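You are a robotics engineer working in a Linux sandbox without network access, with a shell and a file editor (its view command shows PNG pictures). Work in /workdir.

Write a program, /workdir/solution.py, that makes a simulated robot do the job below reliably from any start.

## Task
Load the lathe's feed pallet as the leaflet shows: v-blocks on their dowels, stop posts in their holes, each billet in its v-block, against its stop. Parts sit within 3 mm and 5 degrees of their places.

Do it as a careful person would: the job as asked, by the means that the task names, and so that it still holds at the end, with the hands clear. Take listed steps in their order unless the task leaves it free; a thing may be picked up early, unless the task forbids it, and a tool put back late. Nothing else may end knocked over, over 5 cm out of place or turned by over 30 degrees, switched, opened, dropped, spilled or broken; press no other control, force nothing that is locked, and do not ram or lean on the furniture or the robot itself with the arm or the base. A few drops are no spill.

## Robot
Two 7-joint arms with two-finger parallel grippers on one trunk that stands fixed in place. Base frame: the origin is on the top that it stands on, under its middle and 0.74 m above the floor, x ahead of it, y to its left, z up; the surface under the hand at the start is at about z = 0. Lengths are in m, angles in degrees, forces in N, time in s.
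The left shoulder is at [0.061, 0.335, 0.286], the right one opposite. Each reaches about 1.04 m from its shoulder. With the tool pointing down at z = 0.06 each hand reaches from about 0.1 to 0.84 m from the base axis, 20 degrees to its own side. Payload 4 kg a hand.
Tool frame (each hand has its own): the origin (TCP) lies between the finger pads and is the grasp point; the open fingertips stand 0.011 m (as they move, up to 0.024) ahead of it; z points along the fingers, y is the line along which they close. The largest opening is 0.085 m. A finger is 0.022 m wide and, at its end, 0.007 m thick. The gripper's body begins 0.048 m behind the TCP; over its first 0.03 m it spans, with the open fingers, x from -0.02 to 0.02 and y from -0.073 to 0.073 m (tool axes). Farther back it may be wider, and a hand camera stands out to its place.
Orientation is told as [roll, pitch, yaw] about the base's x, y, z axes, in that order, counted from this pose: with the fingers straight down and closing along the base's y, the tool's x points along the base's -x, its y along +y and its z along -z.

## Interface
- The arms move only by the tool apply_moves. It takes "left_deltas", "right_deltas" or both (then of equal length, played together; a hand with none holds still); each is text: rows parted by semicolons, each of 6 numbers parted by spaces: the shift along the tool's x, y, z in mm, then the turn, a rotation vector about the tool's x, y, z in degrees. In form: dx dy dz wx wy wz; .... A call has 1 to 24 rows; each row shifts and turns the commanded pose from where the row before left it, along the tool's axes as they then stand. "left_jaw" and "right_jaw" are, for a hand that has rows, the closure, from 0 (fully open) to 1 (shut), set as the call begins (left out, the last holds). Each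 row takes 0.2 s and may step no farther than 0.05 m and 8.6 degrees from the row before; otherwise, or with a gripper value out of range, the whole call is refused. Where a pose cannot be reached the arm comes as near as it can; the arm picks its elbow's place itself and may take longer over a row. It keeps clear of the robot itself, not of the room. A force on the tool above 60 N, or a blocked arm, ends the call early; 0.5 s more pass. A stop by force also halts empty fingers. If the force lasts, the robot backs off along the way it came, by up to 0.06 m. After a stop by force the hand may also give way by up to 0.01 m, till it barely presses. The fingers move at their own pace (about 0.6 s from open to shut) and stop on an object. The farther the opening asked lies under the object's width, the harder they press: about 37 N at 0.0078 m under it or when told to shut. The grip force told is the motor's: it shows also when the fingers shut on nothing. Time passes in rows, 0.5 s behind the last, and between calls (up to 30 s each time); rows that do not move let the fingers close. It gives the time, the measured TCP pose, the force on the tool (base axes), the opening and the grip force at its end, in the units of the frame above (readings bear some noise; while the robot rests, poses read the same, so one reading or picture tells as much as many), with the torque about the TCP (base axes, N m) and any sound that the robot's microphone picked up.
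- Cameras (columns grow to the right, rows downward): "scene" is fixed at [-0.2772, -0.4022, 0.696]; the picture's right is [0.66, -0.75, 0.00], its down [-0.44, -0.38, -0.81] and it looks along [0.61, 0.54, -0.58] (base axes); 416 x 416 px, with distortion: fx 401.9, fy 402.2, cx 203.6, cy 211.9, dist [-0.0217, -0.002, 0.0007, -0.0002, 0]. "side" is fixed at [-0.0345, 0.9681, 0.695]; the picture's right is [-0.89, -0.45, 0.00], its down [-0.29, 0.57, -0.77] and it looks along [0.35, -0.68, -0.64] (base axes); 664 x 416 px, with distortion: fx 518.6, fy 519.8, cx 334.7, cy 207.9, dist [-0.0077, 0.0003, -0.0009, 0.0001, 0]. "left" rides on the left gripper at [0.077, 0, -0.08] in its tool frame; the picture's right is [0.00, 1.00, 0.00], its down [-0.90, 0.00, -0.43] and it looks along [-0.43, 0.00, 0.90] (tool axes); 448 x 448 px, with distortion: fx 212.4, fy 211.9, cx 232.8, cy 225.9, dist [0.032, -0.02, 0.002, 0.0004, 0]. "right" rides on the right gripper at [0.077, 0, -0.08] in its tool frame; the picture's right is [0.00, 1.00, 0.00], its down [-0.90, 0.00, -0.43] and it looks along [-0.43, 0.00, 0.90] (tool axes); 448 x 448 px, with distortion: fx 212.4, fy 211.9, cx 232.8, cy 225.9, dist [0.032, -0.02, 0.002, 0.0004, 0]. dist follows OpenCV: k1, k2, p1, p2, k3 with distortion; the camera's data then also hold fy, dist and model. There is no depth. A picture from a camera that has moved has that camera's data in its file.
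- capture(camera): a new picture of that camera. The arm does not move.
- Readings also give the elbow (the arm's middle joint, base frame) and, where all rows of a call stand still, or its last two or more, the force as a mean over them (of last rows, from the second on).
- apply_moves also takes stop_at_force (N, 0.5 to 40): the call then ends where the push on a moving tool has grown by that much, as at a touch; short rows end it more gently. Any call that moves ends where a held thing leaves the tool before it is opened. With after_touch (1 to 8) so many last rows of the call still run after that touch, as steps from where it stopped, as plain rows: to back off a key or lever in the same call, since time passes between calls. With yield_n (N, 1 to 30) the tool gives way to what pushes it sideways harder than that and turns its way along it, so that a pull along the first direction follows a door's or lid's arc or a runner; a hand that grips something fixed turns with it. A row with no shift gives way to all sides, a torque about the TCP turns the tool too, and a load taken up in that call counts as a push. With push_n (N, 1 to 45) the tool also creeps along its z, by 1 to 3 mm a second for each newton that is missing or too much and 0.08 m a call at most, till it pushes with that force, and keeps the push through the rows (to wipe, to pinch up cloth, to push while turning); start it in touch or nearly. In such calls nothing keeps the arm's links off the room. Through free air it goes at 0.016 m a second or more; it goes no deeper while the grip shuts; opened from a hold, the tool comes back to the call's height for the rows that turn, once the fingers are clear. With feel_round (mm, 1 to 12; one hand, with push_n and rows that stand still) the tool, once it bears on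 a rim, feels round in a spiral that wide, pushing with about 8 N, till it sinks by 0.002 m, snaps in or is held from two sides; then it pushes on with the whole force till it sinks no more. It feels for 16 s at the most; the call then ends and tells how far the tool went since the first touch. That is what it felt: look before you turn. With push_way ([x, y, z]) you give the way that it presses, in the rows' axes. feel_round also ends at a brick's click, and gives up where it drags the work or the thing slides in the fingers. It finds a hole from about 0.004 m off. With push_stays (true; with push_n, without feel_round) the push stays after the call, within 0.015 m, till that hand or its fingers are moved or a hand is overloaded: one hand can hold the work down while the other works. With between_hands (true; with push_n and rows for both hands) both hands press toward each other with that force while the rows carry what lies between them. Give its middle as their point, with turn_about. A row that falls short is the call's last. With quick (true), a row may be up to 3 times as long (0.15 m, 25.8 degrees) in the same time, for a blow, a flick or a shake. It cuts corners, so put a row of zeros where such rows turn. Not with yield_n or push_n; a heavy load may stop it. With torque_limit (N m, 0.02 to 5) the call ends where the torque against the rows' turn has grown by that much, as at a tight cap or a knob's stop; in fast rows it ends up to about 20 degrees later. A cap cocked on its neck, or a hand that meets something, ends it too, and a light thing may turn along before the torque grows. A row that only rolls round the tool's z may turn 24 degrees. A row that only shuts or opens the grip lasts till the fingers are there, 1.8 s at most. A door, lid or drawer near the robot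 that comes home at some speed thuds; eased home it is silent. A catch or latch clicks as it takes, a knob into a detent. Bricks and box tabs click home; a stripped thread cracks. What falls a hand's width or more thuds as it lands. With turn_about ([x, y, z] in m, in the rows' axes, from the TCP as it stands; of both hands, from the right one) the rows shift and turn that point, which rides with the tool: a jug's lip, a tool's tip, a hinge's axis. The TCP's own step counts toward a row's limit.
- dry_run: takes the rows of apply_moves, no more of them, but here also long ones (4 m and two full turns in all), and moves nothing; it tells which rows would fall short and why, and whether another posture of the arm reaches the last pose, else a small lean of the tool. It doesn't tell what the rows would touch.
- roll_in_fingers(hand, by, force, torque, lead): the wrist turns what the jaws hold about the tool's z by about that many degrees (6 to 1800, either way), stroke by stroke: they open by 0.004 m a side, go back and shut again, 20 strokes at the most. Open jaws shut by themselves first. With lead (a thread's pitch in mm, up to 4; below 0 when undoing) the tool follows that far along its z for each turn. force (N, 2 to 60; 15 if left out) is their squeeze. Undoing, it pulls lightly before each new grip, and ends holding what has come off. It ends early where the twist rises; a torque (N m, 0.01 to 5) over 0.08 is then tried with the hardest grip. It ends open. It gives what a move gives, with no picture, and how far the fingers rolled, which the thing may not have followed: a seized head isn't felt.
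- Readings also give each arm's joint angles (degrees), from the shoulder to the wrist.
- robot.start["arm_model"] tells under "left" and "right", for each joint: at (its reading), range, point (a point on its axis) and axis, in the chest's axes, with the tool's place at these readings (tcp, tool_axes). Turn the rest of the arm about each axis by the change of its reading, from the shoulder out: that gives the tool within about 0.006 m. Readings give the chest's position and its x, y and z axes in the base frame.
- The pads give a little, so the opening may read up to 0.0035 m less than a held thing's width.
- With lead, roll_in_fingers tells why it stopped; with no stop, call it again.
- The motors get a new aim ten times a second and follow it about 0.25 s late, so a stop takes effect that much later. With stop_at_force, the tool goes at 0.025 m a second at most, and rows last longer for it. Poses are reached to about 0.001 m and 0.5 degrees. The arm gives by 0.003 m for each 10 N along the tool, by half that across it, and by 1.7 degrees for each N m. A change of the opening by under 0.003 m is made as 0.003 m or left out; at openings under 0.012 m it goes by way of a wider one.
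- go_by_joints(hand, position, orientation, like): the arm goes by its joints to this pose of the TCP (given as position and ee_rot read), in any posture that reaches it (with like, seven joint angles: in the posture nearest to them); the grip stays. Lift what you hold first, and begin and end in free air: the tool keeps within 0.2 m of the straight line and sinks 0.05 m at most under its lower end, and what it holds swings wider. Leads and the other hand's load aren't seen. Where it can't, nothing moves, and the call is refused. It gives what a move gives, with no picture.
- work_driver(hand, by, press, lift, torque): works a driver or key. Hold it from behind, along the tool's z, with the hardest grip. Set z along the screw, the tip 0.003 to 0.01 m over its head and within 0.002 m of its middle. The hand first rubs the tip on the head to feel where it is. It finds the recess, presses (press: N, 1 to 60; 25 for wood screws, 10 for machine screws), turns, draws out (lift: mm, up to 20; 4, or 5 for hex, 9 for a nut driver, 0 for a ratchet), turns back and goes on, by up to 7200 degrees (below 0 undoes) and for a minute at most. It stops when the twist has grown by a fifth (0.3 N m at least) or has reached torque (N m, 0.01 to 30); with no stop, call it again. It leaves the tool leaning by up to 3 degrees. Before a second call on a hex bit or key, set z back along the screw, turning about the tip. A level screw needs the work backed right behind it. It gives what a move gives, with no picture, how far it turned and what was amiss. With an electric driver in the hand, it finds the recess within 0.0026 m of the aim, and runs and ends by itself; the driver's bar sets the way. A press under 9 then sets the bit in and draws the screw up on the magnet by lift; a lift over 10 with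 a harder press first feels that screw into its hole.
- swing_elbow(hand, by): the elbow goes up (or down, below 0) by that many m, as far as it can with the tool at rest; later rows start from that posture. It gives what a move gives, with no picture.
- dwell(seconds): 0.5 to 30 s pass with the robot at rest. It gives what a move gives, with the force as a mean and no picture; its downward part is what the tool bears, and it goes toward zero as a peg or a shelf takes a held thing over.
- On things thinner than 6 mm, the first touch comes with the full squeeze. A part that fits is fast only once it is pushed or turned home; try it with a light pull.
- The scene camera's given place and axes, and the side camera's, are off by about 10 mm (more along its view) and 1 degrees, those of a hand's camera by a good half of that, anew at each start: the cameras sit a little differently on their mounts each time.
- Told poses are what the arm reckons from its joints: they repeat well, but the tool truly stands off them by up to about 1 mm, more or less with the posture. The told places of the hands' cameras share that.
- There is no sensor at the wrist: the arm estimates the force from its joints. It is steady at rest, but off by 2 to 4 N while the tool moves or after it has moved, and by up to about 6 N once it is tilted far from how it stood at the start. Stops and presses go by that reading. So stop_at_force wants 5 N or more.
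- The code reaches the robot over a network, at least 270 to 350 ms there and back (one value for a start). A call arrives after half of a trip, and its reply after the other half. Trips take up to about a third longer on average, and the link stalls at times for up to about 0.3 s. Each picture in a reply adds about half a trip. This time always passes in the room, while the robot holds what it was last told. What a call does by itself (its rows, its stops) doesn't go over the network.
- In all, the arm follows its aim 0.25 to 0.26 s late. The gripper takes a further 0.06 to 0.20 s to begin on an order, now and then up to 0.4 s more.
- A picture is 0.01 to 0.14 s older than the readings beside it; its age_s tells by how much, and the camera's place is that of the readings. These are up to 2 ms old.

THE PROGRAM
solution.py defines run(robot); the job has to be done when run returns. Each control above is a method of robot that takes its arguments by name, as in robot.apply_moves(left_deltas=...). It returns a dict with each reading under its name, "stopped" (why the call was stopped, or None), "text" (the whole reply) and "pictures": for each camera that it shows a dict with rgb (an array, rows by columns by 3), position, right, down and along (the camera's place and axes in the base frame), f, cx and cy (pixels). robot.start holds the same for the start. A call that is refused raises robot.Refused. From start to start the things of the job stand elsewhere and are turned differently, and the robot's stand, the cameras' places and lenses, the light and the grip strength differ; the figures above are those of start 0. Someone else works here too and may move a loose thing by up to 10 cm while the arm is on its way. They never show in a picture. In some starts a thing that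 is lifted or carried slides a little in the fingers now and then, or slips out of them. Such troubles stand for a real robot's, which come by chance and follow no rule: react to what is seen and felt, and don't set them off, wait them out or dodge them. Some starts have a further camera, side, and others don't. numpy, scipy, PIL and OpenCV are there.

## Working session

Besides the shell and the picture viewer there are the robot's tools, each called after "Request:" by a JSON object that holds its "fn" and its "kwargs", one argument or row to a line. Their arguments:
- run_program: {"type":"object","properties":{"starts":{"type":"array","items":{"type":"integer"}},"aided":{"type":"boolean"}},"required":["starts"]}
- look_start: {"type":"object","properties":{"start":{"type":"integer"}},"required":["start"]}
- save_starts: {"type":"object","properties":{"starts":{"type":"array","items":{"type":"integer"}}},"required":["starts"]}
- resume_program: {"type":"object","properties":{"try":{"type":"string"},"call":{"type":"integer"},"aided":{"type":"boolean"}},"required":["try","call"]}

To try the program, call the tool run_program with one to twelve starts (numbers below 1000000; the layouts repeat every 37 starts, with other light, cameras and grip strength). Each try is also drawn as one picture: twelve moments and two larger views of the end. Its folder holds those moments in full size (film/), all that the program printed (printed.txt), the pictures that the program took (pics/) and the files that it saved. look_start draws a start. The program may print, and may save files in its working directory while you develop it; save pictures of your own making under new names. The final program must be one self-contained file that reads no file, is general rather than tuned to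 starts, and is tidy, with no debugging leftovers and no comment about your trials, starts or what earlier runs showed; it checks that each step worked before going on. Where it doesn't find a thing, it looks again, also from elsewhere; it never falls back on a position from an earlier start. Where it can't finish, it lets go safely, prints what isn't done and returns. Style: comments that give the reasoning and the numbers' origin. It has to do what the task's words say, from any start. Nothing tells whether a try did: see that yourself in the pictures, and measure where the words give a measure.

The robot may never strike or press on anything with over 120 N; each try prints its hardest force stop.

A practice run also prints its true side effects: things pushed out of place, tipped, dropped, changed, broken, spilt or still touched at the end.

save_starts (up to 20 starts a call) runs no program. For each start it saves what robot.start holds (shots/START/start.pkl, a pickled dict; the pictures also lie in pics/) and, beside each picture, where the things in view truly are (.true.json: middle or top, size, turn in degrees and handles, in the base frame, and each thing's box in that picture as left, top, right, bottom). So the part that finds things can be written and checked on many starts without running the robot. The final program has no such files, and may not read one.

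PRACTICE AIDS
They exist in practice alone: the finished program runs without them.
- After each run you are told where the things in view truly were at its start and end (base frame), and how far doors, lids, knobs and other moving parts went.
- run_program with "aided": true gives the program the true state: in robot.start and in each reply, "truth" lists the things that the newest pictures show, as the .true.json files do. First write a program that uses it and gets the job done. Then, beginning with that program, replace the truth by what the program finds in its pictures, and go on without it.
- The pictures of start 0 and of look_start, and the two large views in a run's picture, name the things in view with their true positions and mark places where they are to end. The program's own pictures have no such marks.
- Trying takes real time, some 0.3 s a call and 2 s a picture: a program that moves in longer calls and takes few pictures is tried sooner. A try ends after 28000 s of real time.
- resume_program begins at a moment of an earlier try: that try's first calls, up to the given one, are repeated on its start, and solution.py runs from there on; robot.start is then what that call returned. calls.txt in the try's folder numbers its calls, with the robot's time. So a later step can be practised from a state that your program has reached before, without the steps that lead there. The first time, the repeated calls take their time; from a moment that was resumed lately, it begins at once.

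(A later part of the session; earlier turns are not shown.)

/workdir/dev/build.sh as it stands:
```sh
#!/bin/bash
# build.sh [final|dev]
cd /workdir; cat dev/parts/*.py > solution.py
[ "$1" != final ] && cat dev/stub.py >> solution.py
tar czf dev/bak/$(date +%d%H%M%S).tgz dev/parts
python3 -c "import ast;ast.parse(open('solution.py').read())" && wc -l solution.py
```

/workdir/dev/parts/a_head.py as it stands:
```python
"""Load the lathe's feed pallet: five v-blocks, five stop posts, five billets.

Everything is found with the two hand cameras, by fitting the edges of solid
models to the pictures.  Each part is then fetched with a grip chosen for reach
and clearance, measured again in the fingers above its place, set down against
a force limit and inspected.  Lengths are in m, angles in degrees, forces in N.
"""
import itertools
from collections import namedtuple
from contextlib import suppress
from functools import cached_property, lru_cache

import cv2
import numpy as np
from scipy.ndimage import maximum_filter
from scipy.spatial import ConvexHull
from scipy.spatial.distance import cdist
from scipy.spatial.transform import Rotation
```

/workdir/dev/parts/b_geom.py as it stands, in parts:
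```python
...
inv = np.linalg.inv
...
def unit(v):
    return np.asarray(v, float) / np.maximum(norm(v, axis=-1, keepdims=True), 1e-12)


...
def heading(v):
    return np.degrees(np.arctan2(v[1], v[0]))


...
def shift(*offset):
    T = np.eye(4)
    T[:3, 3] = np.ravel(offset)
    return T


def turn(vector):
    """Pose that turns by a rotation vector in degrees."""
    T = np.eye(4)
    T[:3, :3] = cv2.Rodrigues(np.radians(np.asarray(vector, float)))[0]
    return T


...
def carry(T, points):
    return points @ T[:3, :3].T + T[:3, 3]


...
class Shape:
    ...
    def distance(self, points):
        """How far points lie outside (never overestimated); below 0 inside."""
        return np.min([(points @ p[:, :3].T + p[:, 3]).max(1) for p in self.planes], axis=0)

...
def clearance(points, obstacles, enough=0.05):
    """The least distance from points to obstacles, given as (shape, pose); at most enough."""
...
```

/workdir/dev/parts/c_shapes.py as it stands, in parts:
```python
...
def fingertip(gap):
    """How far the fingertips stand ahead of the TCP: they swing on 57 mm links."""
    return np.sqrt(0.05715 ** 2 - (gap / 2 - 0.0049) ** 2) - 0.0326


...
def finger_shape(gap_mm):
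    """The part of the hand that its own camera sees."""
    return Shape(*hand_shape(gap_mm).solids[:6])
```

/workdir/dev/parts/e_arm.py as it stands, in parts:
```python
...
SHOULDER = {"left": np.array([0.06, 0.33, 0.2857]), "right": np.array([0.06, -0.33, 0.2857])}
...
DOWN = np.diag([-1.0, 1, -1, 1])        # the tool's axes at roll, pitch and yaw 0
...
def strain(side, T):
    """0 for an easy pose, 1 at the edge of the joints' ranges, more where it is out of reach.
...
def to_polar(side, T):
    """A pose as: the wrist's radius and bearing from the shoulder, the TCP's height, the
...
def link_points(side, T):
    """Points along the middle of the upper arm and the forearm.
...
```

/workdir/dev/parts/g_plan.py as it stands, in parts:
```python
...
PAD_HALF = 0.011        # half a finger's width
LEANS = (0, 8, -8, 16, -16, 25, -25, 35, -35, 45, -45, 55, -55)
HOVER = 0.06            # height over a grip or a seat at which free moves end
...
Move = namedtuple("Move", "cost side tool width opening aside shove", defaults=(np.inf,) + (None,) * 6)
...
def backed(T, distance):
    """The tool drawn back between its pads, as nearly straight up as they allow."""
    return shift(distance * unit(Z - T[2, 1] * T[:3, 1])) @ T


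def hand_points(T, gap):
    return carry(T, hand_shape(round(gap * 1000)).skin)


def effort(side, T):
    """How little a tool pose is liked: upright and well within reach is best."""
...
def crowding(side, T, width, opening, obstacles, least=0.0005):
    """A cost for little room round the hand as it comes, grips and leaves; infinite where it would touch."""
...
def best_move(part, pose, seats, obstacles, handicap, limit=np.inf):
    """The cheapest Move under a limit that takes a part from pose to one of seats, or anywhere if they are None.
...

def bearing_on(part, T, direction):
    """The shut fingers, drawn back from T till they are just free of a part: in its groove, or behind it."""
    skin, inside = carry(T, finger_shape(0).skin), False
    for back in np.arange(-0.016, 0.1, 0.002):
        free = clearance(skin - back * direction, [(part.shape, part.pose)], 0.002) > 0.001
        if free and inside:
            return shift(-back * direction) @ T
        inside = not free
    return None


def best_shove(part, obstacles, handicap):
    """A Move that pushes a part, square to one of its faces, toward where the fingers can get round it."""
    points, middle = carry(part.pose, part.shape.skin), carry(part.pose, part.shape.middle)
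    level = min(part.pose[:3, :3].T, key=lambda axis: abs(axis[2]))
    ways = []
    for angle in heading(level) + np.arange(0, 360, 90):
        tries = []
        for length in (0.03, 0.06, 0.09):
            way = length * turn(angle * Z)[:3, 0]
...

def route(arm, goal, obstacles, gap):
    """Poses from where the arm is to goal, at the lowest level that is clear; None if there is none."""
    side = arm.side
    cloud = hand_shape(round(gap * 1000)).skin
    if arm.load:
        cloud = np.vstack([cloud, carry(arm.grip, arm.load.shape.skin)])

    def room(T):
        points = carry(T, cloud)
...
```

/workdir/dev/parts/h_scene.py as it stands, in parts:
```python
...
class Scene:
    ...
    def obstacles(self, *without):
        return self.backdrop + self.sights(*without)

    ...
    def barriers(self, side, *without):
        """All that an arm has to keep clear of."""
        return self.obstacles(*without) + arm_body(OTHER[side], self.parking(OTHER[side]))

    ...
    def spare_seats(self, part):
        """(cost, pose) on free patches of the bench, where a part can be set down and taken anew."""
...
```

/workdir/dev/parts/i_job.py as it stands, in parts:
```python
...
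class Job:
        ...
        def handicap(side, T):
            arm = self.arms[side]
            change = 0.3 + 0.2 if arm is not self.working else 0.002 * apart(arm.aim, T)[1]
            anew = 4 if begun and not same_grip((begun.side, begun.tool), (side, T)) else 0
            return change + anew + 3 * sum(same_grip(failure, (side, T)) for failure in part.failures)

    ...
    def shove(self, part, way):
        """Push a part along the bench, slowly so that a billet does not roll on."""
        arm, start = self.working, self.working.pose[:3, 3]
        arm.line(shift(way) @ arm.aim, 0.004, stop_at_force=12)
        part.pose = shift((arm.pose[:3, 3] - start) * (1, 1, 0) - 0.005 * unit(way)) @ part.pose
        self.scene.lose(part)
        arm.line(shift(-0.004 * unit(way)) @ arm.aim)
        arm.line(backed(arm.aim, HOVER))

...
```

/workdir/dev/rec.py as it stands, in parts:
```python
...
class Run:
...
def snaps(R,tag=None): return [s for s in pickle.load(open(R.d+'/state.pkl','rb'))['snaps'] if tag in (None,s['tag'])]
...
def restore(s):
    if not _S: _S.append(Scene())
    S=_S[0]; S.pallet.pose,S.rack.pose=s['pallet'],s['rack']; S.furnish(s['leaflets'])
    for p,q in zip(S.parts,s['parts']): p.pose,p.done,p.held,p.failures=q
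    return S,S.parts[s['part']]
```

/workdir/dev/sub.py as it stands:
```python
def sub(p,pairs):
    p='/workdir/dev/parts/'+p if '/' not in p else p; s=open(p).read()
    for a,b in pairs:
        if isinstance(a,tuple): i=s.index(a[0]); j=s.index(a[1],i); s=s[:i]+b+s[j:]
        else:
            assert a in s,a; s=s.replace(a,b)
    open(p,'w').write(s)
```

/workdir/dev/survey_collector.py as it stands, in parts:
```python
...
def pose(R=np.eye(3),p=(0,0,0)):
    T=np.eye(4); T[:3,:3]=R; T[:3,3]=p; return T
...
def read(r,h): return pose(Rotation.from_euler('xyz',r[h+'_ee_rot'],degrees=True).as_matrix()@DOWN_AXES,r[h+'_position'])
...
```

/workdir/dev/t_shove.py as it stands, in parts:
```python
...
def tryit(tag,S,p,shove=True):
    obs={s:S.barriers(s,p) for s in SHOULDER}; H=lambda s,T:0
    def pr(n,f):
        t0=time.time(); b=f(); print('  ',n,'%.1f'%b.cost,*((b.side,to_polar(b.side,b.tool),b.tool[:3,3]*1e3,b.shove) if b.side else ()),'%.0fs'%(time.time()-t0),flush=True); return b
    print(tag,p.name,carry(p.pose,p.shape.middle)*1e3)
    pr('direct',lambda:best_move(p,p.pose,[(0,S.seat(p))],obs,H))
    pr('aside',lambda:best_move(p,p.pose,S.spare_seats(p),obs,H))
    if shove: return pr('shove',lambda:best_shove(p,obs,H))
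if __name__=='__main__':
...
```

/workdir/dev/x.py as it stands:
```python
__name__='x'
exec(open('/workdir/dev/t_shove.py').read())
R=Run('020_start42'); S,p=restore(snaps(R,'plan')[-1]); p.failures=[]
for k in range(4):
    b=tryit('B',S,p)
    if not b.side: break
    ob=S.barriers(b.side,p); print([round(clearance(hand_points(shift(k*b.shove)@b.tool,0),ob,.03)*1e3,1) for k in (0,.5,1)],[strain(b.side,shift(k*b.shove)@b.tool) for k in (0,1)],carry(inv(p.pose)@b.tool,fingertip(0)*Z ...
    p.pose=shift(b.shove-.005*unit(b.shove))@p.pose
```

```bash
cd /workdir && python3 - <<'E'
exec(open('/workdir/dev/sub.py').read())
sub('/workdir/dev/parts/g_plan.py',[(("def best_shove(","def route("),'''def ways_out(part, obstacles):
    """(cost, shift) for pushes, square to a part's faces, that bring it where the fingers can get round it."""
    points = carry(part.pose, part.shape.skin)
    level = min(part.pose[:3, :3].T, key=lambda axis: abs(axis[2]))
    for angle in heading(level) + np.arange(0, 360, 90):
        best = (np.inf, None)
        for length in (0.03, 0.06, 0.09):
            way = length * turn(angle * Z)[:3, 0]
            swept = np.vstack([points + k * way + 0.004 * Z for k in (0.2, 0.4, 0.6, 0.8, 1)])
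            if clearance(swept, obstacles["left"]) > -0.001:
                grip = best_move(part, shift(way) @ part.pose, None, obstacles, lambda *_: 0, 12)
                best = min(best, (30 * length + grip.cost, way), key=lambda o: o[0])
        if best[0] < np.inf:
            yield best


def best_shove(part, obstacles, handicap):
    """The cheapest Move that pushes a part out of a tight place with the shut fingertips."""
    points, middle = carry(part.pose, part.shape.skin), carry(part.pose, part.shape.middle)
    low, top = max(points[:, 2].min(), 0), points[:, 2].max()
    leans = [0 * X] + [lean * turn(a * Z)[:3, 0] for lean, step in ((15, 45), (30, 30), (38, 10), (46, 10))
                       for a in range(0, 360, step)]
    tools = [turn(lean) @ turn(spin * Z) @ DOWN for lean in leans for spin in range(0, 360, 30)]
    # The tips bear on it low down, or else just under its top.
    poses = [(cost, shift(np.r_[middle[:2], z] - fingertip(0) * tool[:3, 2]) @ tool)
             for tool in tools for cost, z in ((0, low + 0.010), (1, top - 0.007), (2, top - 0.003))]
    options = [(cost + effort(side, T), side, T) for cost, T in poses for side in SHOULDER]
    best = Move()
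    for (cost, way), (extra, side, T) in itertools.product(ways_out(part, obstacles),
                                                           sorted(options, key=lambda o: o[0])):
        T = bearing_on(part, T, unit(way)) if cost + extra < best.cost else None
        if T is None or handicap(side, T) >= 3:
            continue
        # At the edge of its reach the arm may manage only a share of the way; the next shove goes on from there.
        worst = 0
        for share in (0, 0.3, 0.65, 1):
            U = shift(share * way) @ T
            worst = max(worst, crowding(side, U, 0, 0, obstacles[side])) if effort(side, U) < np.inf else np.inf
            total = cost + extra + 4 * worst + 3 * (1 - share)
            if worst == np.inf:
                break
            if share and total < best.cost:
                best = Move(total, side, T, 0, 0, shove=share * way + 0.003 * unit(way))
    return best


''')])
E
sed -i 's/b.shove-.005/b.shove-.003/' dev/x.py; python3 dev/x.py; time python3 dev/t_shove.py
```

```text
B red v-block [ 891.1  -243.66   17.63]
   direct inf 0s
   aside inf 1s
   shove 16.2 right [  0.7   20.01   0.05 -39.84 -22.99 219.99] [ 885.39 -234.58   47.34] [ 0.02 -0.01  0.  ] 15s
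[np.float64(5.7), np.float64(8.9), np.float64(10.3)] [np.float64(0.2849692471280813), np.float64(0.6472083128669172)] [-8.03  0.16 28.28]
B red v-block [ 908.42 -248.56   17.63]
   direct inf 0s
   aside inf 0s
   shove 17.7 right [  0.68  21.3    0.04 -40.35 -22.09 188.7 ] [ 860.37 -227.5    43.34] [ 0.06 -0.02  0.  ] 15s
[np.float64(5.6), np.float64(11.0), np.float64(4.2)] [0, np.float64(1.010856736326507)] [35.98  0.11 24.38]
B red v-block [ 964.71 -264.5    17.63]
   direct 11.5 right [  0.72   9.84   0.04 -15.71 -31.28 154.57] [ 942.11 -257.81   39.85] None 0s
   aside 12.9 right [  0.72   9.84   0.04 -15.71 -31.28 154.57] [ 942.11 -257.81   39.85] None 1s
   shove 15.5 right [  0.71  11.81   0.05 -24.25 -39.09 138.19] [ 959.8  -261.78   47.34] [ 0.02 -0.01  0.  ] 14s
[np.float64(15.1), np.float64(17.4), np.float64(19.6)] [np.float64(0.45348297075759697), np.float64(0.9876976794949215)] [-12.03   0.16  28.27]
B red v-block [ 983.47 -269.81   17.63]
   direct 12.8 right [  0.72  10.03   0.04 -20.12 -40.26 154.45] [ 975.7  -267.34   38.83] None 0s
   aside 11.9 right [  0.72  10.03   0.03 -20.11 -40.26 154.46] [ 975.68 -267.39   33.83] None 1s
   shove 11.8 right [  0.72  11.94   0.03 -17.19 -42.67 138.06] [ 979.31 -220.58   28.55] [-0.01 -0.03  0.  ] 8s
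[30.0, np.float64(20.7), np.float64(10.2)] [np.float64(0.7069204922068671), np.float64(0.3751530027526784)] [  0.01 -48.07  10.1 ]
B red v-block [ 889.  -245.    15.5]
   direct inf 1s
   aside inf 1s
   shove 23.0 right [  0.69  20.08   0.04 -39.87 -22.95 219.92] [ 881.41 -235.2    44.91] [ 0.03 -0.01  0.  ] 16s
A nylon billet [ 120.37 -274.15   16.86]
   direct 12.2 left [  0.47 -98.08   0.03  19.47 -15.69  51.14] [  82.8  -233.95   32.53] None 3s
   aside 13.1 left [  0.47 -98.08   0.03  19.47 -15.69  51.14] [  82.8  -233.95   32.53] None 3s
   shove 4.2 left [  0.71 -67.17   0.03 -27.65  11.64 277.17] [ 181.69 -326.76   31.08] [-0.06  0.07  0.  ] 28s
edge steel billet [168.23 181.22  16.05]
   direct inf 2s
   aside inf 2s
   shove 1.9 right [  0.53  75.27   0.05   0.    -0.   284.73] [195.74 186.45  49.39] [-0.03 -0.01  0.  ] 16s
edge steel billet [362.56 218.14  16.05]
   direct inf 3s
   aside inf 3s
   shove inf 39s
C stop post 2 [512.   222.04   9.11]
   direct inf 0s
   aside inf 1s
   shove inf 5s
rackside stop post 2 [441.56 180.55   8.  ]
   direct inf 0s
   aside inf 1s
   shove 8.0 right [  0.6   68.93   0.03 -27.99 -10.79 201.07] [429.21 226.55  31.08] [ 0.   -0.09  0.  ] 45s
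rackback stop post 2 [487.96 180.73   8.  ]
   direct inf 0s
   aside inf 1s
   shove inf 31s
real	3m22.835s
user	3m22.831s
sys	0m0.108s
```

```bash
cd /workdir && sed -i 's/(1, 1, 0) - 0.005 \* unit(way))/(1, 1, 0) - 0.002 * unit(way))/' dev/parts/i_job.py && dev/build.sh dev
```

```text
1924 solution.py
```

Request:
{"fn": "run_program", "kwargs": {
  "starts": [5,79,116,153],
  "aided": true
}}

```text
start 5: the program ran to its end; ended at 740 s after 216 calls; force stops 0; side effects: none; picture: runs/021_start5/film.png
truly, at the start (base frame, m): pallet plate middle [0.537, 0.153, 0.015], turned -95.0 degrees; blue v-block middle [0.827, -0.104, 0.017], turned 150.0 degrees; stop post middle [0.638, -0.115, 0.038], turned 180.0 degrees; aluminium billet middle [0.24, -0.03, 0.034], turned -180.0 degrees; green v-block middle [0.968, 0.094, 0.013], turned -102.0 degrees; stop post middle [0.594, -0.115, 0.038], turned 180.0 degrees; copper billet middle [0.376, -0.14, 0.014], turned 152.0 degrees; red v-block middle [0.889, -0.245, 0.016], turned -14.0 degrees; stop post middle [0.55, -0.115, 0.038], turned 180.0 degrees; nylon billet middle [0.187, 0.122, 0.02], turned 86.0 degrees; yellow v-block middle [0.713, 0.064, 0.014], turned 107.0 degrees; stop post middle [0.506, -0.115, 0.038], turned 180.0 degrees; steel billet middle [0.143, -0.153, 0.016], turned 159.0 degrees; white v-block middle [0.726, -0.05, 0.012], turned -34.0 degrees; stop post middle [0.462, -0.115, 0.038], turned -180.0 degrees; brass billet middle [0.176, 0.029, 0.019], turned -175.0 degrees
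truly, at the end (base frame, m): pallet plate middle [0.537, 0.153, 0.015], turned -95.0 degrees; blue v-block middle [0.547, 0.305, 0.036], turned 85.0 degrees; stop post middle [0.638, -0.115, 0.038], turned 180.0 degrees; aluminium billet middle [0.24, -0.03, 0.034], turned -180.0 degrees; green v-block middle [0.54, 0.229, 0.032], turned -95.0 degrees; stop post middle [0.594, -0.115, 0.038], turned 180.0 degrees; copper billet middle [0.376, -0.14, 0.014], turned 152.0 degrees; red v-block middle [0.927, -0.258, 0.016], turned -37.0 degrees; stop post middle [0.55, -0.115, 0.038], turned 180.0 degrees; nylon billet middle [0.187, 0.122, 0.02], turned 86.0 degrees; yellow v-block middle [0.528, 0.077, 0.033], turned -95.0 degrees; stop post middle [0.506, -0.115, 0.038], turned 180.0 degrees; steel billet middle [0.143, -0.153, 0.016], turned 159.0 degrees; white v-block middle [0.521, 0.002, 0.031], turned -95.0 degrees; stop post middle [0.462, -0.115, 0.038], turned -180.0 degrees; brass billet middle [0.176, 0.029, 0.019], turned -175.0 degrees
Trouble: there is no way to take the red v-block.
Trouble: there is no way to take the red v-block.
Trouble: there is no way to take the red v-block.
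Trouble: there is no way to take the red v-block.
Not done: red v-block, stop post 1, stop post 2, stop post 3, stop post 4, stop post 5, aluminium billet, nylon billet, brass billet, copper billet, steel billet

start 79: the program ran to its end; ended at 659 s after 208 calls; force stops 0; side effects: none; picture: runs/021_start79/film.png
truly, at the start (base frame, m): pallet plate middle [0.537, 0.153, 0.015], turned -95.0 degrees; blue v-block middle [0.827, -0.104, 0.017], turned 150.0 degrees; stop post middle [0.638, -0.115, 0.038], turned 180.0 degrees; aluminium billet middle [0.24, -0.03, 0.034], turned -180.0 degrees; green v-block middle [0.968, 0.094, 0.013], turned -102.0 degrees; stop post middle [0.594, -0.115, 0.038], turned 180.0 degrees; copper billet middle [0.376, -0.14, 0.014], turned 152.0 degrees; red v-block middle [0.889, -0.245, 0.016], turned -14.0 degrees; stop post middle [0.55, -0.115, 0.038], turned 180.0 degrees; nylon billet middle [0.187, 0.122, 0.02], turned 86.0 degrees; yellow v-block middle [0.713, 0.064, 0.014], turned 107.0 degrees; stop post middle [0.506, -0.115, 0.038], turned 180.0 degrees; steel billet middle [0.143, -0.153, 0.016], turned 159.0 degrees; white v-block middle [0.726, -0.05, 0.012], turned -34.0 degrees; stop post middle [0.462, -0.115, 0.038], turned -180.0 degrees; brass billet middle [0.176, 0.029, 0.019], turned -175.0 degrees
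truly, at the end (base frame, m): pallet plate middle [0.537, 0.153, 0.015], turned -95.0 degrees; blue v-block middle [0.546, 0.305, 0.036], turned 85.0 degrees; stop post middle [0.638, -0.115, 0.038], turned 180.0 degrees; aluminium billet middle [0.24, -0.03, 0.034], turned -180.0 degrees; green v-block middle [0.54, 0.229, 0.032], turned -95.0 degrees; stop post middle [0.594, -0.115, 0.038], turned 180.0 degrees; copper billet middle [0.376, -0.14, 0.014], turned 152.0 degrees; red v-block middle [0.889, -0.245, 0.016], turned -14.0 degrees; stop post middle [0.55, -0.115, 0.038], turned 180.0 degrees; nylon billet middle [0.187, 0.122, 0.02], turned 86.0 degrees; yellow v-block middle [0.528, 0.077, 0.033], turned -95.0 degrees; stop post middle [0.506, -0.115, 0.038], turned 180.0 degrees; steel billet middle [0.143, -0.153, 0.016], turned 159.0 degrees; white v-block middle [0.521, 0.002, 0.031], turned -95.0 degrees; stop post middle [0.462, -0.115, 0.038], turned -180.0 degrees; brass billet middle [0.176, 0.029, 0.019], turned -175.0 degrees
Trouble: there is no way to take the red v-block.
Trouble: there is no way to take the red v-block.
Trouble: there is no way to take the red v-block.
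Trouble: there is no way to take the red v-block.
Trouble: there is no way to take the red v-block.
Not done: red v-block, stop post 1, stop post 2, stop post 3, stop post 4, stop post 5, aluminium billet, nylon billet, brass billet, copper billet, steel billet

start 116: the program ran to its end; ended at 692 s after 204 calls; force stops 0; side effects: none; picture: runs/021_start116/film.png
truly, at the start (base frame, m): pallet plate middle [0.537, 0.153, 0.015], turned -95.0 degrees; blue v-block middle [0.827, -0.104, 0.017], turned 150.0 degrees; stop post middle [0.638, -0.115, 0.038], turned 180.0 degrees; aluminium billet middle [0.24, -0.03, 0.034], turned -180.0 degrees; green v-block middle [0.968, 0.094, 0.013], turned -102.0 degrees; stop post middle [0.594, -0.115, 0.038], turned 180.0 degrees; copper billet middle [0.376, -0.14, 0.014], turned 152.0 degrees; red v-block middle [0.889, -0.245, 0.016], turned -14.0 degrees; stop post middle [0.55, -0.115, 0.038], turned 180.0 degrees; nylon billet middle [0.187, 0.122, 0.02], turned 86.0 degrees; yellow v-block middle [0.713, 0.064, 0.014], turned 107.0 degrees; stop post middle [0.506, -0.115, 0.038], turned 180.0 degrees; steel billet middle [0.143, -0.153, 0.016], turned 159.0 degrees; white v-block middle [0.726, -0.05, 0.012], turned -34.0 degrees; stop post middle [0.462, -0.115, 0.038], turned -180.0 degrees; brass billet middle [0.176, 0.029, 0.019], turned -175.0 degrees
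truly, at the end (base frame, m): pallet plate middle [0.537, 0.153, 0.015], turned -95.0 degrees; blue v-block middle [0.547, 0.305, 0.036], turned 85.0 degrees; stop post middle [0.638, -0.115, 0.038], turned 180.0 degrees; aluminium billet middle [0.24, -0.03, 0.034], turned -180.0 degrees; green v-block middle [0.54, 0.229, 0.032], turned -95.0 degrees; stop post middle [0.594, -0.115, 0.038], turned 180.0 degrees; copper billet middle [0.376, -0.14, 0.014], turned 152.0 degrees; red v-block middle [0.889, -0.245, 0.016], turned -14.0 degrees; stop post middle [0.55, -0.115, 0.038], turned 180.0 degrees; nylon billet middle [0.187, 0.122, 0.02], turned 86.0 degrees; yellow v-block middle [0.528, 0.077, 0.033], turned -95.0 degrees; stop post middle [0.506, -0.115, 0.038], turned 180.0 degrees; steel billet middle [0.143, -0.153, 0.016], turned 159.0 degrees; white v-block middle [0.521, 0.002, 0.031], turned -95.0 degrees; stop post middle [0.462, -0.115, 0.038], turned -180.0 degrees; brass billet middle [0.176, 0.029, 0.019], turned -175.0 degrees
Trouble: there is no way to take the red v-block.
Trouble: there is no way to take the red v-block.
Trouble: there is no way to take the red v-block.
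Trouble: there is no way to take the red v-block.
Trouble: there is no way to take the red v-block.
Trouble: there is no way to take the red v-block.
Not done: red v-block, stop post 1, stop post 2, stop post 3, stop post 4, stop post 5, aluminium billet, nylon billet, brass billet, copper billet, steel billet

start 153: the program ran to its end; ended at 653 s after 212 calls; force stops 0; side effects: none; picture: runs/021_start153/film.png
truly, at the start (base frame, m): pallet plate middle [0.537, 0.153, 0.015], turned -95.0 degrees; blue v-block middle [0.827, -0.104, 0.017], turned 150.0 degrees; stop post middle [0.638, -0.115, 0.038], turned 180.0 degrees; aluminium billet middle [0.24, -0.03, 0.034], turned -180.0 degrees; green v-block middle [0.968, 0.094, 0.013], turned -102.0 degrees; stop post middle [0.594, -0.115, 0.038], turned 180.0 degrees; copper billet middle [0.376, -0.14, 0.014], turned 152.0 degrees; red v-block middle [0.889, -0.245, 0.016], turned -14.0 degrees; stop post middle [0.55, -0.115, 0.038], turned 180.0 degrees; nylon billet middle [0.187, 0.122, 0.02], turned 86.0 degrees; yellow v-block middle [0.713, 0.064, 0.014], turned 107.0 degrees; stop post middle [0.506, -0.115, 0.038], turned 180.0 degrees; steel billet middle [0.143, -0.153, 0.016], turned 159.0 degrees; white v-block middle [0.726, -0.05, 0.012], turned -34.0 degrees; stop post middle [0.462, -0.115, 0.038], turned -180.0 degrees; brass billet middle [0.176, 0.029, 0.019], turned -175.0 degrees
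truly, at the end (base frame, m): pallet plate middle [0.537, 0.153, 0.015], turned -95.0 degrees; blue v-block middle [0.546, 0.305, 0.036], turned 85.0 degrees; stop post middle [0.638, -0.115, 0.038], turned 180.0 degrees; aluminium billet middle [0.24, -0.03, 0.034], turned -180.0 degrees; green v-block middle [0.54, 0.229, 0.032], turned -95.0 degrees; stop post middle [0.594, -0.115, 0.038], turned 180.0 degrees; copper billet middle [0.376, -0.14, 0.014], turned 152.0 degrees; red v-block middle [0.889, -0.245, 0.016], turned -14.0 degrees; stop post middle [0.55, -0.115, 0.038], turned 180.0 degrees; nylon billet middle [0.187, 0.122, 0.02], turned 86.0 degrees; yellow v-block middle [0.528, 0.077, 0.033], turned 86.0 degrees; stop post middle [0.506, -0.115, 0.038], turned 180.0 degrees; steel billet middle [0.143, -0.153, 0.016], turned 159.0 degrees; white v-block middle [0.521, 0.002, 0.031], turned -95.0 degrees; stop post middle [0.462, -0.115, 0.038], turned -180.0 degrees; brass billet middle [0.176, 0.029, 0.019], turned -175.0 degrees
Trouble: there is no way to take the red v-block.
Trouble: there is no way to take the red v-block.
Trouble: there is no way to take the red v-block.
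Trouble: there is no way to take the red v-block.
Trouble: there is no way to take the red v-block.
Not done: red v-block, stop post 1, stop post 2, stop post 3, stop post 4, stop post 5, aluminium billet, nylon billet, brass billet, copper billet, steel billet
```

```bash
cd /workdir && for s in 5 79 116 153; do echo == $s; grep -E "red v|SHOVE|guarded|TROUBLE" runs/021_start$s/log.txt | awk '$1>=148' | grep -v "HUNT\|no way" | cut -c1-170 | sed 's/array//' | head -16; done; python3 - <<'E'
exec(open('/workdir/dev/rec.py').read())
for r in ['020_start42']+[f'021_start{s}' for s in (5,79,116,153)]:
    s=snaps(Run(r),'plan')[-1]; print(r,[(T[:2,3]*1e3,round(heading(T[:3,0]),1)) for T in s['leaflets']],s['rack'][:2,3]*1e3,round(heading(s['rack'][:3,0]),1))
E
```

```text
== 5
149 387s guarded touch off (-0.1 -0.0 4.3) 0.3deg F (-2.7 0.4 0.2)
153 393s plan red v-block inf
160 425s search red v-block 0.52 (889.6 -245.7 15.9) up(-0.0 -0.0 1.0) err(0.6 -0.7 -0.1) tilt 0
160 425s refit red v-block 0.78 moved(-0.0 -0.0 -0.1)0.0deg err(0.6 -0.8 -0.1) tilt 0
160 425s plan red v-block inf
168 471s search red v-block 0.53 (889.2 -245.6 16.3) up(-0.0 -0.0 1.0) err(0.2 -0.6 0.3) tilt 0
168 471s refit red v-block 0.80 moved(0.0 -0.0 -0.0)0.1deg err(0.3 -0.7 0.3) tilt 0
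168 471s plan red v-block inf
176 521s search red v-block 0.52 (889.6 -245.7 16.2) up(-0.0 -0.0 1.0) err(0.6 -0.7 0.2) tilt 0
176 521s refit red v-block 0.78 moved(-0.1 0.1 0.1)0.2deg err(0.5 -0.6 0.3) tilt 0
176 521s plan red v-block inf
183 570s search red v-block 0.53 (889.2 -245.3 16.5) up(-0.0 -0.0 1.0) err(0.2 -0.3 0.5) tilt 0
183 570s refit red v-block 0.79 moved(-0.1 0.0 0.1)0.0deg err(0.1 -0.3 0.5) tilt 0
183 570s plan red v-block 24.00 right [0.69, 20.05, 0.05, -39.86, -22.97, 219.95] (0, 0, None, ([ 0.02905831, -0.00745752,  0.        ]))
189 619s refit red v-block 0.84 moved(0.9 1.2 -0.7)0.6deg err(1.0 0.9 -0.2) tilt 0
189 619s plan red v-block 24.00 right [0.69, 20.11, 0.05, -39.88, -22.92, 219.89] (0, 0, None, ([ 0.02905647, -0.00746469,  0.        ]))
== 79
153 403s guarded free off (0.2 -0.6 3.1) 0.2deg F (-0.1 0.5 8.6)
163 420s guarded free off (-0.8 -0.8 -0.1) 0.6deg F (1.6 1.1 0.5)
171 436s guarded touch off (-0.5 0.3 4.5) 0.3deg F (-0.1 1.9 1.4)
175 442s plan red v-block inf
182 473s search red v-block 0.54 (890.3 -244.5 15.6) up(-0.0 -0.0 1.0) err(1.3 0.5 -0.4) tilt 0
182 473s refit red v-block 0.82 moved(-0.1 0.0 -0.1)0.1deg err(1.3 0.6 -0.4) tilt 0
182 473s plan red v-block inf
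189 522s search red v-block 0.56 (890.4 -244.4 15.5) up(-0.0 0.0 1.0) err(1.4 0.6 -0.5) tilt 0
189 522s refit red v-block 0.83 moved(-0.0 0.0 -0.1)0.1deg err(1.4 0.6 -0.4) tilt 0
189 522s plan red v-block inf
197 572s search red v-block 0.56 (890.7 -244.8 15.3) up(-0.0 0.0 1.0) err(1.7 0.2 -0.7) tilt 0
197 572s refit red v-block 0.85 moved(0.0 -0.0 -0.5)0.0deg err(1.7 0.2 -0.8) tilt 0
197 572s plan red v-block inf
205 621s search red v-block 0.55 (890.6 -244.6 15.3) up(-0.0 -0.0 1.0) err(1.6 0.4 -0.7) tilt 0
205 621s refit red v-block 0.83 moved(-0.0 0.0 -0.5)0.1deg err(1.6 0.4 -0.7) tilt 0
205 621s plan red v-block inf
== 116
150 380s guarded touch off (-0.4 0.1 4.2) 0.5deg F (-0.8 -0.3 1.1)
154 386s plan red v-block 24.00 right [0.7, 20.32, 0.04, -39.97, -22.78, 219.68] (0, 0, None, ([ 0.02906045, -0.00744916,  0.        ]))
160 416s refit red v-block 0.77 moved(-2.0 -1.9 -0.5)0.1deg err(0.1 2.1 -1.0) tilt 0
160 416s plan red v-block inf
170 460s search red v-block 0.49 (889.3 -244.9 15.9) up(-0.0 -0.0 1.0) err(0.3 0.1 -0.1) tilt 0
170 460s refit red v-block 0.75 moved(0.0 -0.0 -0.0)0.1deg err(0.3 0.0 -0.1) tilt 0
170 460s plan red v-block inf
178 509s search red v-block 0.49 (889.3 -244.8 16.3) up(-0.0 -0.0 1.0) err(0.3 0.2 0.3) tilt 0
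178 509s refit red v-block 0.75 moved(-0.2 0.1 0.2)0.1deg err(0.1 0.3 0.5) tilt 0
178 509s plan red v-block inf
186 559s search red v-block 0.49 (889.0 -244.7 16.3) up(-0.0 -0.0 1.0) err(-0.0 0.3 0.3) tilt 0
186 559s refit red v-block 0.74 moved(-0.1 0.1 0.1)0.1deg err(-0.2 0.3 0.4) tilt 0
186 559s plan red v-block inf
193 606s search red v-block 0.49 (889.6 -245.0 15.8) up(-0.0 -0.0 1.0) err(0.6 -0.0 -0.2) tilt 0
193 606s refit red v-block 0.75 moved(-0.1 0.0 -0.2)0.1deg err(0.5 0.0 -0.2) tilt 0
193 606s plan red v-block inf
== 153
153 391s guarded touch off (-0.3 -0.3 3.2) 0.3deg F (-2.4 1.8 4.4)
163 407s guarded free off (0.5 0.0 -0.1) 0.5deg F (-1.1 1.0 1.2)
174 426s guarded touch off (-0.5 -0.4 12.8) 0.7deg F (-3.2 0.3 0.3)
175 429s guarded free off (-0.1 0.1 2.5) 0.1deg F (-5.0 -0.2 3.2)
180 436s plan red v-block inf
187 467s search red v-block 0.53 (891.0 -245.0 15.3) up(-0.0 -0.0 1.0) err(2.0 0.0 -0.7) tilt 0
187 467s refit red v-block 0.82 moved(0.0 -0.0 -0.7)0.1deg err(2.1 0.0 -0.8) tilt 0
187 467s plan red v-block inf
194 516s search red v-block 0.54 (891.2 -245.1 15.1) up(-0.0 -0.0 1.0) err(2.2 -0.1 -0.9) tilt 0
194 516s refit red v-block 0.82 moved(-0.0 -0.0 -0.7)0.1deg err(2.1 -0.1 -0.9) tilt 0
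194 516s plan red v-block inf
202 566s search red v-block 0.55 (890.7 -244.7 15.7) up(-0.0 -0.0 1.0) err(1.7 0.3 -0.3) tilt 0
202 566s refit red v-block 0.83 moved(0.0 -0.0 -0.1)0.1deg err(1.7 0.2 -0.3) tilt 0
202 566s plan red v-block inf
210 615s search red v-block 0.54 (890.5 -244.7 15.7) up(-0.0 -0.0 1.0) err(1.5 0.3 -0.3) tilt 0
210 615s refit red v-block 0.82 moved(0.0 -0.1 -0.2)0.1deg err(1.5 0.3 -0.3) tilt 0
020_start42 [(array([ 626.2 , -206.82]), np.float64(-91.0))] [ 549.96 -116.93] -90.6
021_start5 [(array([ 626.95, -204.54]), np.float64(-90.5))] [ 549.61 -115.64] -90.1
021_start79 [(array([ 626.16, -204.  ]), np.float64(-90.1))] [ 548.47 -115.37] -89.7
021_start116 [(array([ 626.2 , -202.87]), np.float64(-90.1))] [ 548.53 -114.61] -89.8
021_start153 [(array([ 626.33, -204.34]), np.float64(-90.2))] [ 548.03 -115.04] -89.7
```

```bash
cd /workdir && cat > dev/x.py <<'E'
exec(open('/workdir/dev/rec.py').read())
R=Run('021_start79'); S,p=restore(snaps(R,'plan')[-1]); p.failures=[]
obs={s:S.barriers(s,p) for s in SHOULDER}; H=lambda s,T:0
def tab():
    print('yaw ',' '.join('%5d'%y for y in range(-40,21,6)))
    for dx in range(0,91,10):
        c=np.array([.889,-.245,0])+dx*1e-3*turn(-14*Z)[:3,0]
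        print('%3d '%dx,' '.join('%5.1f'%best_move(p,shift(c)@turn(y*Z),None,obs,H).cost for y in range(-40,21,6)),flush=True)
tab()
LEANS=(0,8,-8,16,-16)+tuple(s*a for a in range(22,63,4) for s in (1,-1))
tab()
E
python3 dev/x.py
```

```text
yaw    -40   -34   -28   -22   -16   -10    -4     2     8    14    20
  0    inf   inf   inf   inf   inf   inf   inf   inf   inf   inf   inf
 10    inf   inf   inf   inf   inf   inf   inf   inf   inf   inf   inf
 20    inf   inf   inf   inf   inf   inf   inf   inf   inf   inf   inf
 30    inf   inf   inf   inf   inf   inf   inf   inf   inf   inf   inf
 40    inf   inf   inf   inf   inf   inf   inf   inf   inf   inf   inf
 50    inf   inf  10.3  10.2   inf   inf   inf   inf   inf   inf   inf
 60    inf  12.2  10.5  10.3   9.0   inf   inf  10.4   inf   inf   inf
 70    inf  10.0   7.2   8.8   inf   inf  15.1   inf   inf   inf   inf
 80    inf   9.7   8.5   7.4   9.9   9.5  10.6   inf   inf   inf   inf
 90    inf  12.5   8.6   7.5   7.3   7.1  10.9   inf   inf   inf   inf
yaw    -40   -34   -28   -22   -16   -10    -4     2     8    14    20
  0    inf   inf   inf   inf   inf   inf   inf   inf   inf   inf   inf
 10    inf   inf   inf   inf   inf   inf   inf   inf   inf   inf   inf
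 20    inf   inf   inf   inf   inf   inf   inf   inf   inf   inf   inf
 30    inf   inf   inf  12.2   inf   inf   inf   inf   inf   inf   inf
 40    inf   inf   inf  11.8  12.3   inf   inf   inf   inf   inf   inf
 50    inf  14.2  10.0   9.5  12.1   inf   inf   inf   inf   inf   inf
 60    inf  12.0   7.6   7.1  10.9   inf   inf   inf   inf   inf   inf
 70    inf   9.2   7.2   7.1   9.1  10.3   9.3  10.3   inf   inf   inf
 80    inf   9.8   7.8   7.1   9.1   9.5   8.9   inf   inf   inf   inf
 90    inf  12.4   8.6   7.5   6.9   6.5   6.9   inf   inf   inf   inf
```

```bash
cd /workdir && python3 - <<'E'
exec(open('/workdir/dev/sub.py').read())
sub('/workdir/dev/parts/a_head.py',[("from scipy.spatial import ConvexHull","from scipy.optimize import differential_evolution\nfrom scipy.spatial import ConvexHull")])
sub('/workdir/dev/parts/g_plan.py',[(("def bearing_on(","def ways_out("),'''def bearing_on(part, T, direction):
    """The shut fingers, drawn back from T till they are just free of a part: in its groove, or behind it.

    They are also moved sideways, so that they will push in line with its middle and not turn it.
    """
    fingers, backs = carry(T, finger_shape(0).skin), np.arange(-0.016, 0.1, 0.002)
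    fingers = fingers[fingers[:, 2] < fingers[:, 2].min() + 0.04]
    swept = (fingers - backs[:, None, None] * direction).reshape(-1, 3)
    gaps = part.shape.distance(carry(inv(part.pose), swept)).reshape(len(backs), -1)
    last = np.diff((gaps.min(1) > 0.001) * 1).argmax()          # the last step at which they touch
    contact = fingers[gaps[last] < gaps[last].min() + 0.0015].mean(0)
    across = np.cross(Z, direction)
    return shift((carry(part.pose, part.shape.middle) - contact) @ across * across - backs[last + 1] * direction) @ T


'''),(("def best_shove(","def route("),'''def best_shove(part, obstacles, seed):
    """The cheapest Move that pushes a part out of a tight place with the shut fingertips."""
    heights, middle = carry(part.pose, part.shape.skin)[:, 2], carry(part.pose, part.shape.middle)
    low, top = max(heights.min(), 0) + 0.008, heights.max() - 0.003

    def shove(x, side, way):
        """At the edge of its reach the arm may manage only a share of the way; the next shove goes on from there."""
        lean_x, lean_y, spin, height, share = x
        tool = turn([lean_x, lean_y, 0]) @ turn(spin * Z) @ DOWN
        T = bearing_on(part, shift(np.r_[middle[:2], height] - fingertip(0) * tool[:3, 2]) @ tool, unit(way))
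        path = [backed(T, HOVER), T, shift(share * way / 2) @ T, shift(share * way) @ T]
        points = np.vstack([hand_points(U, 0) for U in path])
        room = min(clearance(points, obstacles[side], 0.012), points[:, 2].min() + 0.008,
                   clearance(link_points(side, path[-1]), obstacles[side], 0.08) - 0.068)
        worst = max(strain(side, U) for U in path)
        cost = ((lean_x ** 2 + lean_y ** 2) / 40 ** 2 + 100 * (height - low) + 4 * (1 - share)
                + 2 * worst ** 2 + 50 * max(0, worst - 0.8) + 1000 * (0.012 - room))
        return cost, Move(cost, side, T, 0, 0, shove=share * way + 0.002 * unit(way)) if room > 0.002 and worst < 1 \\
            else Move()

    best = Move()
    bounds = [(-50, 50), (-50, 50), (0, 360), (low, top), (0.25, 1)]
    for (cost, way), side in itertools.product(sorted(ways_out(part, obstacles), key=lambda o: o[0]), SHOULDER):
        if cost < best.cost:
            x = differential_evolution(lambda x: shove(x, side, way)[0], bounds, maxiter=25, popsize=8,
                                       seed=seed, polish=False).x
            move = shove(x, side, way)[1]
            best = min(best, move._replace(cost=cost + move.cost), key=lambda m: m.cost)
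    return best


'''),("LEANS = (0, 8, -8, 16, -16, 25, -25, 35, -35, 45, -45, 55, -55)","LEANS = (0, *(sign * lean for lean in (8, 16, 24, 30, 36, 42, 48, 55) for sign in (1, -1)))")])
E
sed -i 's/best_shove(p,obs,H)/best_shove(p,obs,1)/' dev/t_shove.py
cat > dev/x.py <<'E'
__name__='x'
exec(open('/workdir/dev/t_shove.py').read())
for r in ('021_start79','021_start116','021_start153','021_start5'):
  R=Run(r); S,p=restore(snaps(R,'plan')[-1]); p.failures=[]
  for k in range(4):
    obs={s:S.barriers(s,p) for s in SHOULDER}
    if best_move(p,p.pose,S.spare_seats(p),obs,lambda *a:0).side: print('GRIP at',p.pose[:3,3]*1e3); break
    t0=time.time(); b=best_shove(p,obs,k)
    if not b.side: print('NONE'); break
    ob=S.barriers(b.side,p); print('%.1f %.0fs'%(b.cost,time.time()-t0),to_polar(b.side,b.tool),b.shove*1e3,np.array([round(clearance(hand_points(shift(k*b.shove)@b.tool,0),ob,.03)*1e3,1) for k in (0,.5,1)]),np.array([strain(b.side,shift(k*b.shove)@b.tool) for k in (0,1)]),carry(inv(p.pose)@b.tool,fingertip(0)*Z)*1e3,flush=True)
    p.pose=shift(b.shove-.002*unit(b.shove))@p.pose
E
python3 dev/x.py
```

```text
NONE
NONE
NONE
19.6 21s [  0.7   21.17   0.04 -39.58 -18.26 188.62] [ 22.79 -12.36   0.  ] [ 8.9 10.3 11.1] [0.39 0.8 ] [33.96  5.12 25.89]
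GRIP at [ 934.21 -259.49    0.04]
```

```bash
cd /workdir && cat > dev/x2.py <<'E'
__name__='x'
exec(open('/workdir/dev/t_shove.py').read())
_de=differential_evolution
def differential_evolution(*a,**k):
    t0=time.time(); r=_de(*a,**k); print('   DE %.1f'%r.fun,r.x*[1,1,1,1e3,1],r.nfev,'%.0fs'%(time.time()-t0)); return r
for r in ('021_start79','021_start116'):
    R=Run(r); S,p=restore(snaps(R,'plan')[-1]); p.failures=[]
    obs={s:S.barriers(s,p) for s in SHOULDER}
    print(list(ways_out(p,obs)))
    b=best_shove(p,obs,0)
E
python3 dev/x2.py
```

```text
[(np.float64(9.410680164717379), array([ 0.09, -0.02,  0.  ])), (np.float64(6.293222819089282), array([0.01, 0.06, 0.  ]))]
   DE 49.5 [ -9.87  23.66 142.95   9.52   0.99] 560 3s
   DE 29.4 [-37.62 -33.09 218.99  27.61   0.36] 1040 6s
   DE 36.6 [-49.61 -45.   165.17  15.65   0.29] 1040 5s
   DE 20.3 [-33.48 -31.36 112.74  21.9    0.36] 1040 6s
[(np.float64(9.58056042006115), array([ 0.09, -0.02,  0.  ])), (np.float64(6.414380980705485), array([0.02, 0.06, 0.  ]))]
   DE 49.6 [ -1.97  26.43 205.07  10.13   1.  ] 520 3s
   DE 34.6 [-34.78 -34.49 197.14  25.01   0.66] 1040 7s
   DE 58.3 [-31.1    3.06 177.59  11.2    0.97] 800 4s
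   DE 21.8 [-30.7  -28.58 110.    24.21   0.29] 1040 7s
```

```bash
cd /workdir && cat > dev/x2.py <<'E'
__name__='x'
exec(open('/workdir/dev/t_shove.py').read())
R=Run('021_start79'); S,part=restore(snaps(R,'plan')[-1]); obstacles={s:S.barriers(s,part) for s in SHOULDER}; side='right'
middle=carry(part.pose,part.shape.middle)
for ang in (-14,76):
  for length in (.015,.03):
    for off in (0,.005,.010):
        way=length*turn(ang*Z)[:3,0]
        def f(x,pr=False):
            lean,d,spin,height,o=x
            tool=turn(d*Z)@turn(lean*Y)@turn((spin-d)*Z)@DOWN
            T=shift(o*np.cross(Z,unit(way)))@bearing_on(part,shift(np.r_[middle[:2],height]-fingertip(0)*tool[:3,2])@tool,unit(way))
            path=[backed(T,.04),T,shift(way)@T]
            rooms=[clearance(hand_points(U,0),obstacles[side],.03) for U in path]; worst=max(strain(side,U) for U in path)
            if pr: print(ang,length,off,x*[1,1,1,1e3,1e3],np.array(rooms)*1e3,'%.2f'%worst,carry(inv(part.pose)@T,fingertip(0)*Z)*1e3,flush=True)
            return -min(rooms)+.05*max(0,worst-.9)
        r=differential_evolution(f,[(25,60),(120,175),(90,270),(.02,.028),(-off-1e-5,off+1e-5)],maxiter=20,popsize=8,seed=0,polish=False); f(r.x,True)
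E
python3 dev/x2.py
```

```text
-14 0.015 0 [ 38.26 130.   112.49  22.44  -0.  ] [ 0.26 -0.35 -0.38] 0.90 [35.94 -3.22 22.88]
-14 0.015 0.005 [ 38.55 131.04 110.8   24.42   4.93] [1.97 2.42 2.77] 0.89 [33.92 -6.72 24.83]
-14 0.015 0.01 [ 31.25 137.15 111.66  25.94   9.92] [5.97 4.02 4.06] 0.89 [ 33.89 -12.95  26.33]
-14 0.03 0 [ 38.54 134.59 110.54  25.92  -0.  ] [-1.08  0.28 -0.5 ] 0.84 [33.92 -2.79 26.34]
-14 0.03 0.005 [ 33.17 138.25 216.05  27.28   4.96] [ 7.92 -0.78  8.3 ] 0.84 [33.92 -0.59 27.71]
-14 0.03 0.01 [ 41.89 134.28 115.91  27.45   8.56] [5.37 3.49 3.95] 0.86 [29.9  -7.37 27.83]
76 0.015 0 [ 52.9  129.48 211.69  27.41   0.  ] [ 7.45 -7.56  2.52] 0.87 [-13.05  36.    27.65]
76 0.015 0.005 [ 48.6  131.43 212.64  27.89   4.  ] [10.92 -5.95  5.8 ] 0.82 [-12.25  29.99  28.11]
76 0.015 0.01 [ 53.38 129.48 202.85  27.49   9.94] [13.17 -3.67  5.6 ] 0.80 [-7.4  31.98 27.74]
76 0.03 0 [ 51.64 131.66 211.44  27.88   0.  ] [  7.76 -10.97  11.47] 0.89 [-13.23  36.    28.11]
76 0.03 0.005 [ 53.01 131.94 203.36  27.73   4.38] [12.72 -7.98 12.84] 0.82 [-10.62  31.99  27.96]
76 0.03 0.01 [ 42.15 134.93 224.09  27.89   9.83] [ 5.43 -7.47 10.42] 0.86 [-5.4  25.97 28.14]
```

```bash
cd /workdir && sed -i 's/(.02,.028)/(.027,.032)/; s/for ang in (-14,76)/for ang in (-14,)/; s/for length in (.015,.03)/for length in (.015,.03,.06)/; s/for off in (0,.005,.010)/for off in (0,.005)/' dev/x2.py && python3 dev/x2.py
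```

```text
-14 0.015 0 [ 52.43 132.71 200.59  31.88   0.  ] [27.4   8.31  8.77] 0.89 [-8.08 10.04 32.06]
-14 0.015 0.005 [ 49.7  134.8  205.97  31.83   4.38] [27.54  9.16  9.31] 0.79 [-8.09  5.6  32.  ]
-14 0.03 0 [ 52.34 135.88 191.24  31.25   0.  ] [25.07  1.99  2.07] 0.87 [-8.08  9.16 31.43]
-14 0.03 0.005 [ 54.48 135.84 212.32  31.7    4.83] [23.17  5.59  5.39] 0.87 [-8.1   5.22 31.86]
-14 0.06 0 [ 49.36 134.87 201.49  30.24  -0.  ] [ 9.1  -3.4   6.07] 0.90 [31.92  7.19 30.68]
-14 0.06 0.005 [ 56.5  142.57 194.32  31.94   4.26] [27.65  1.55  5.08] 0.87 [-12.11   0.95  32.06]
```

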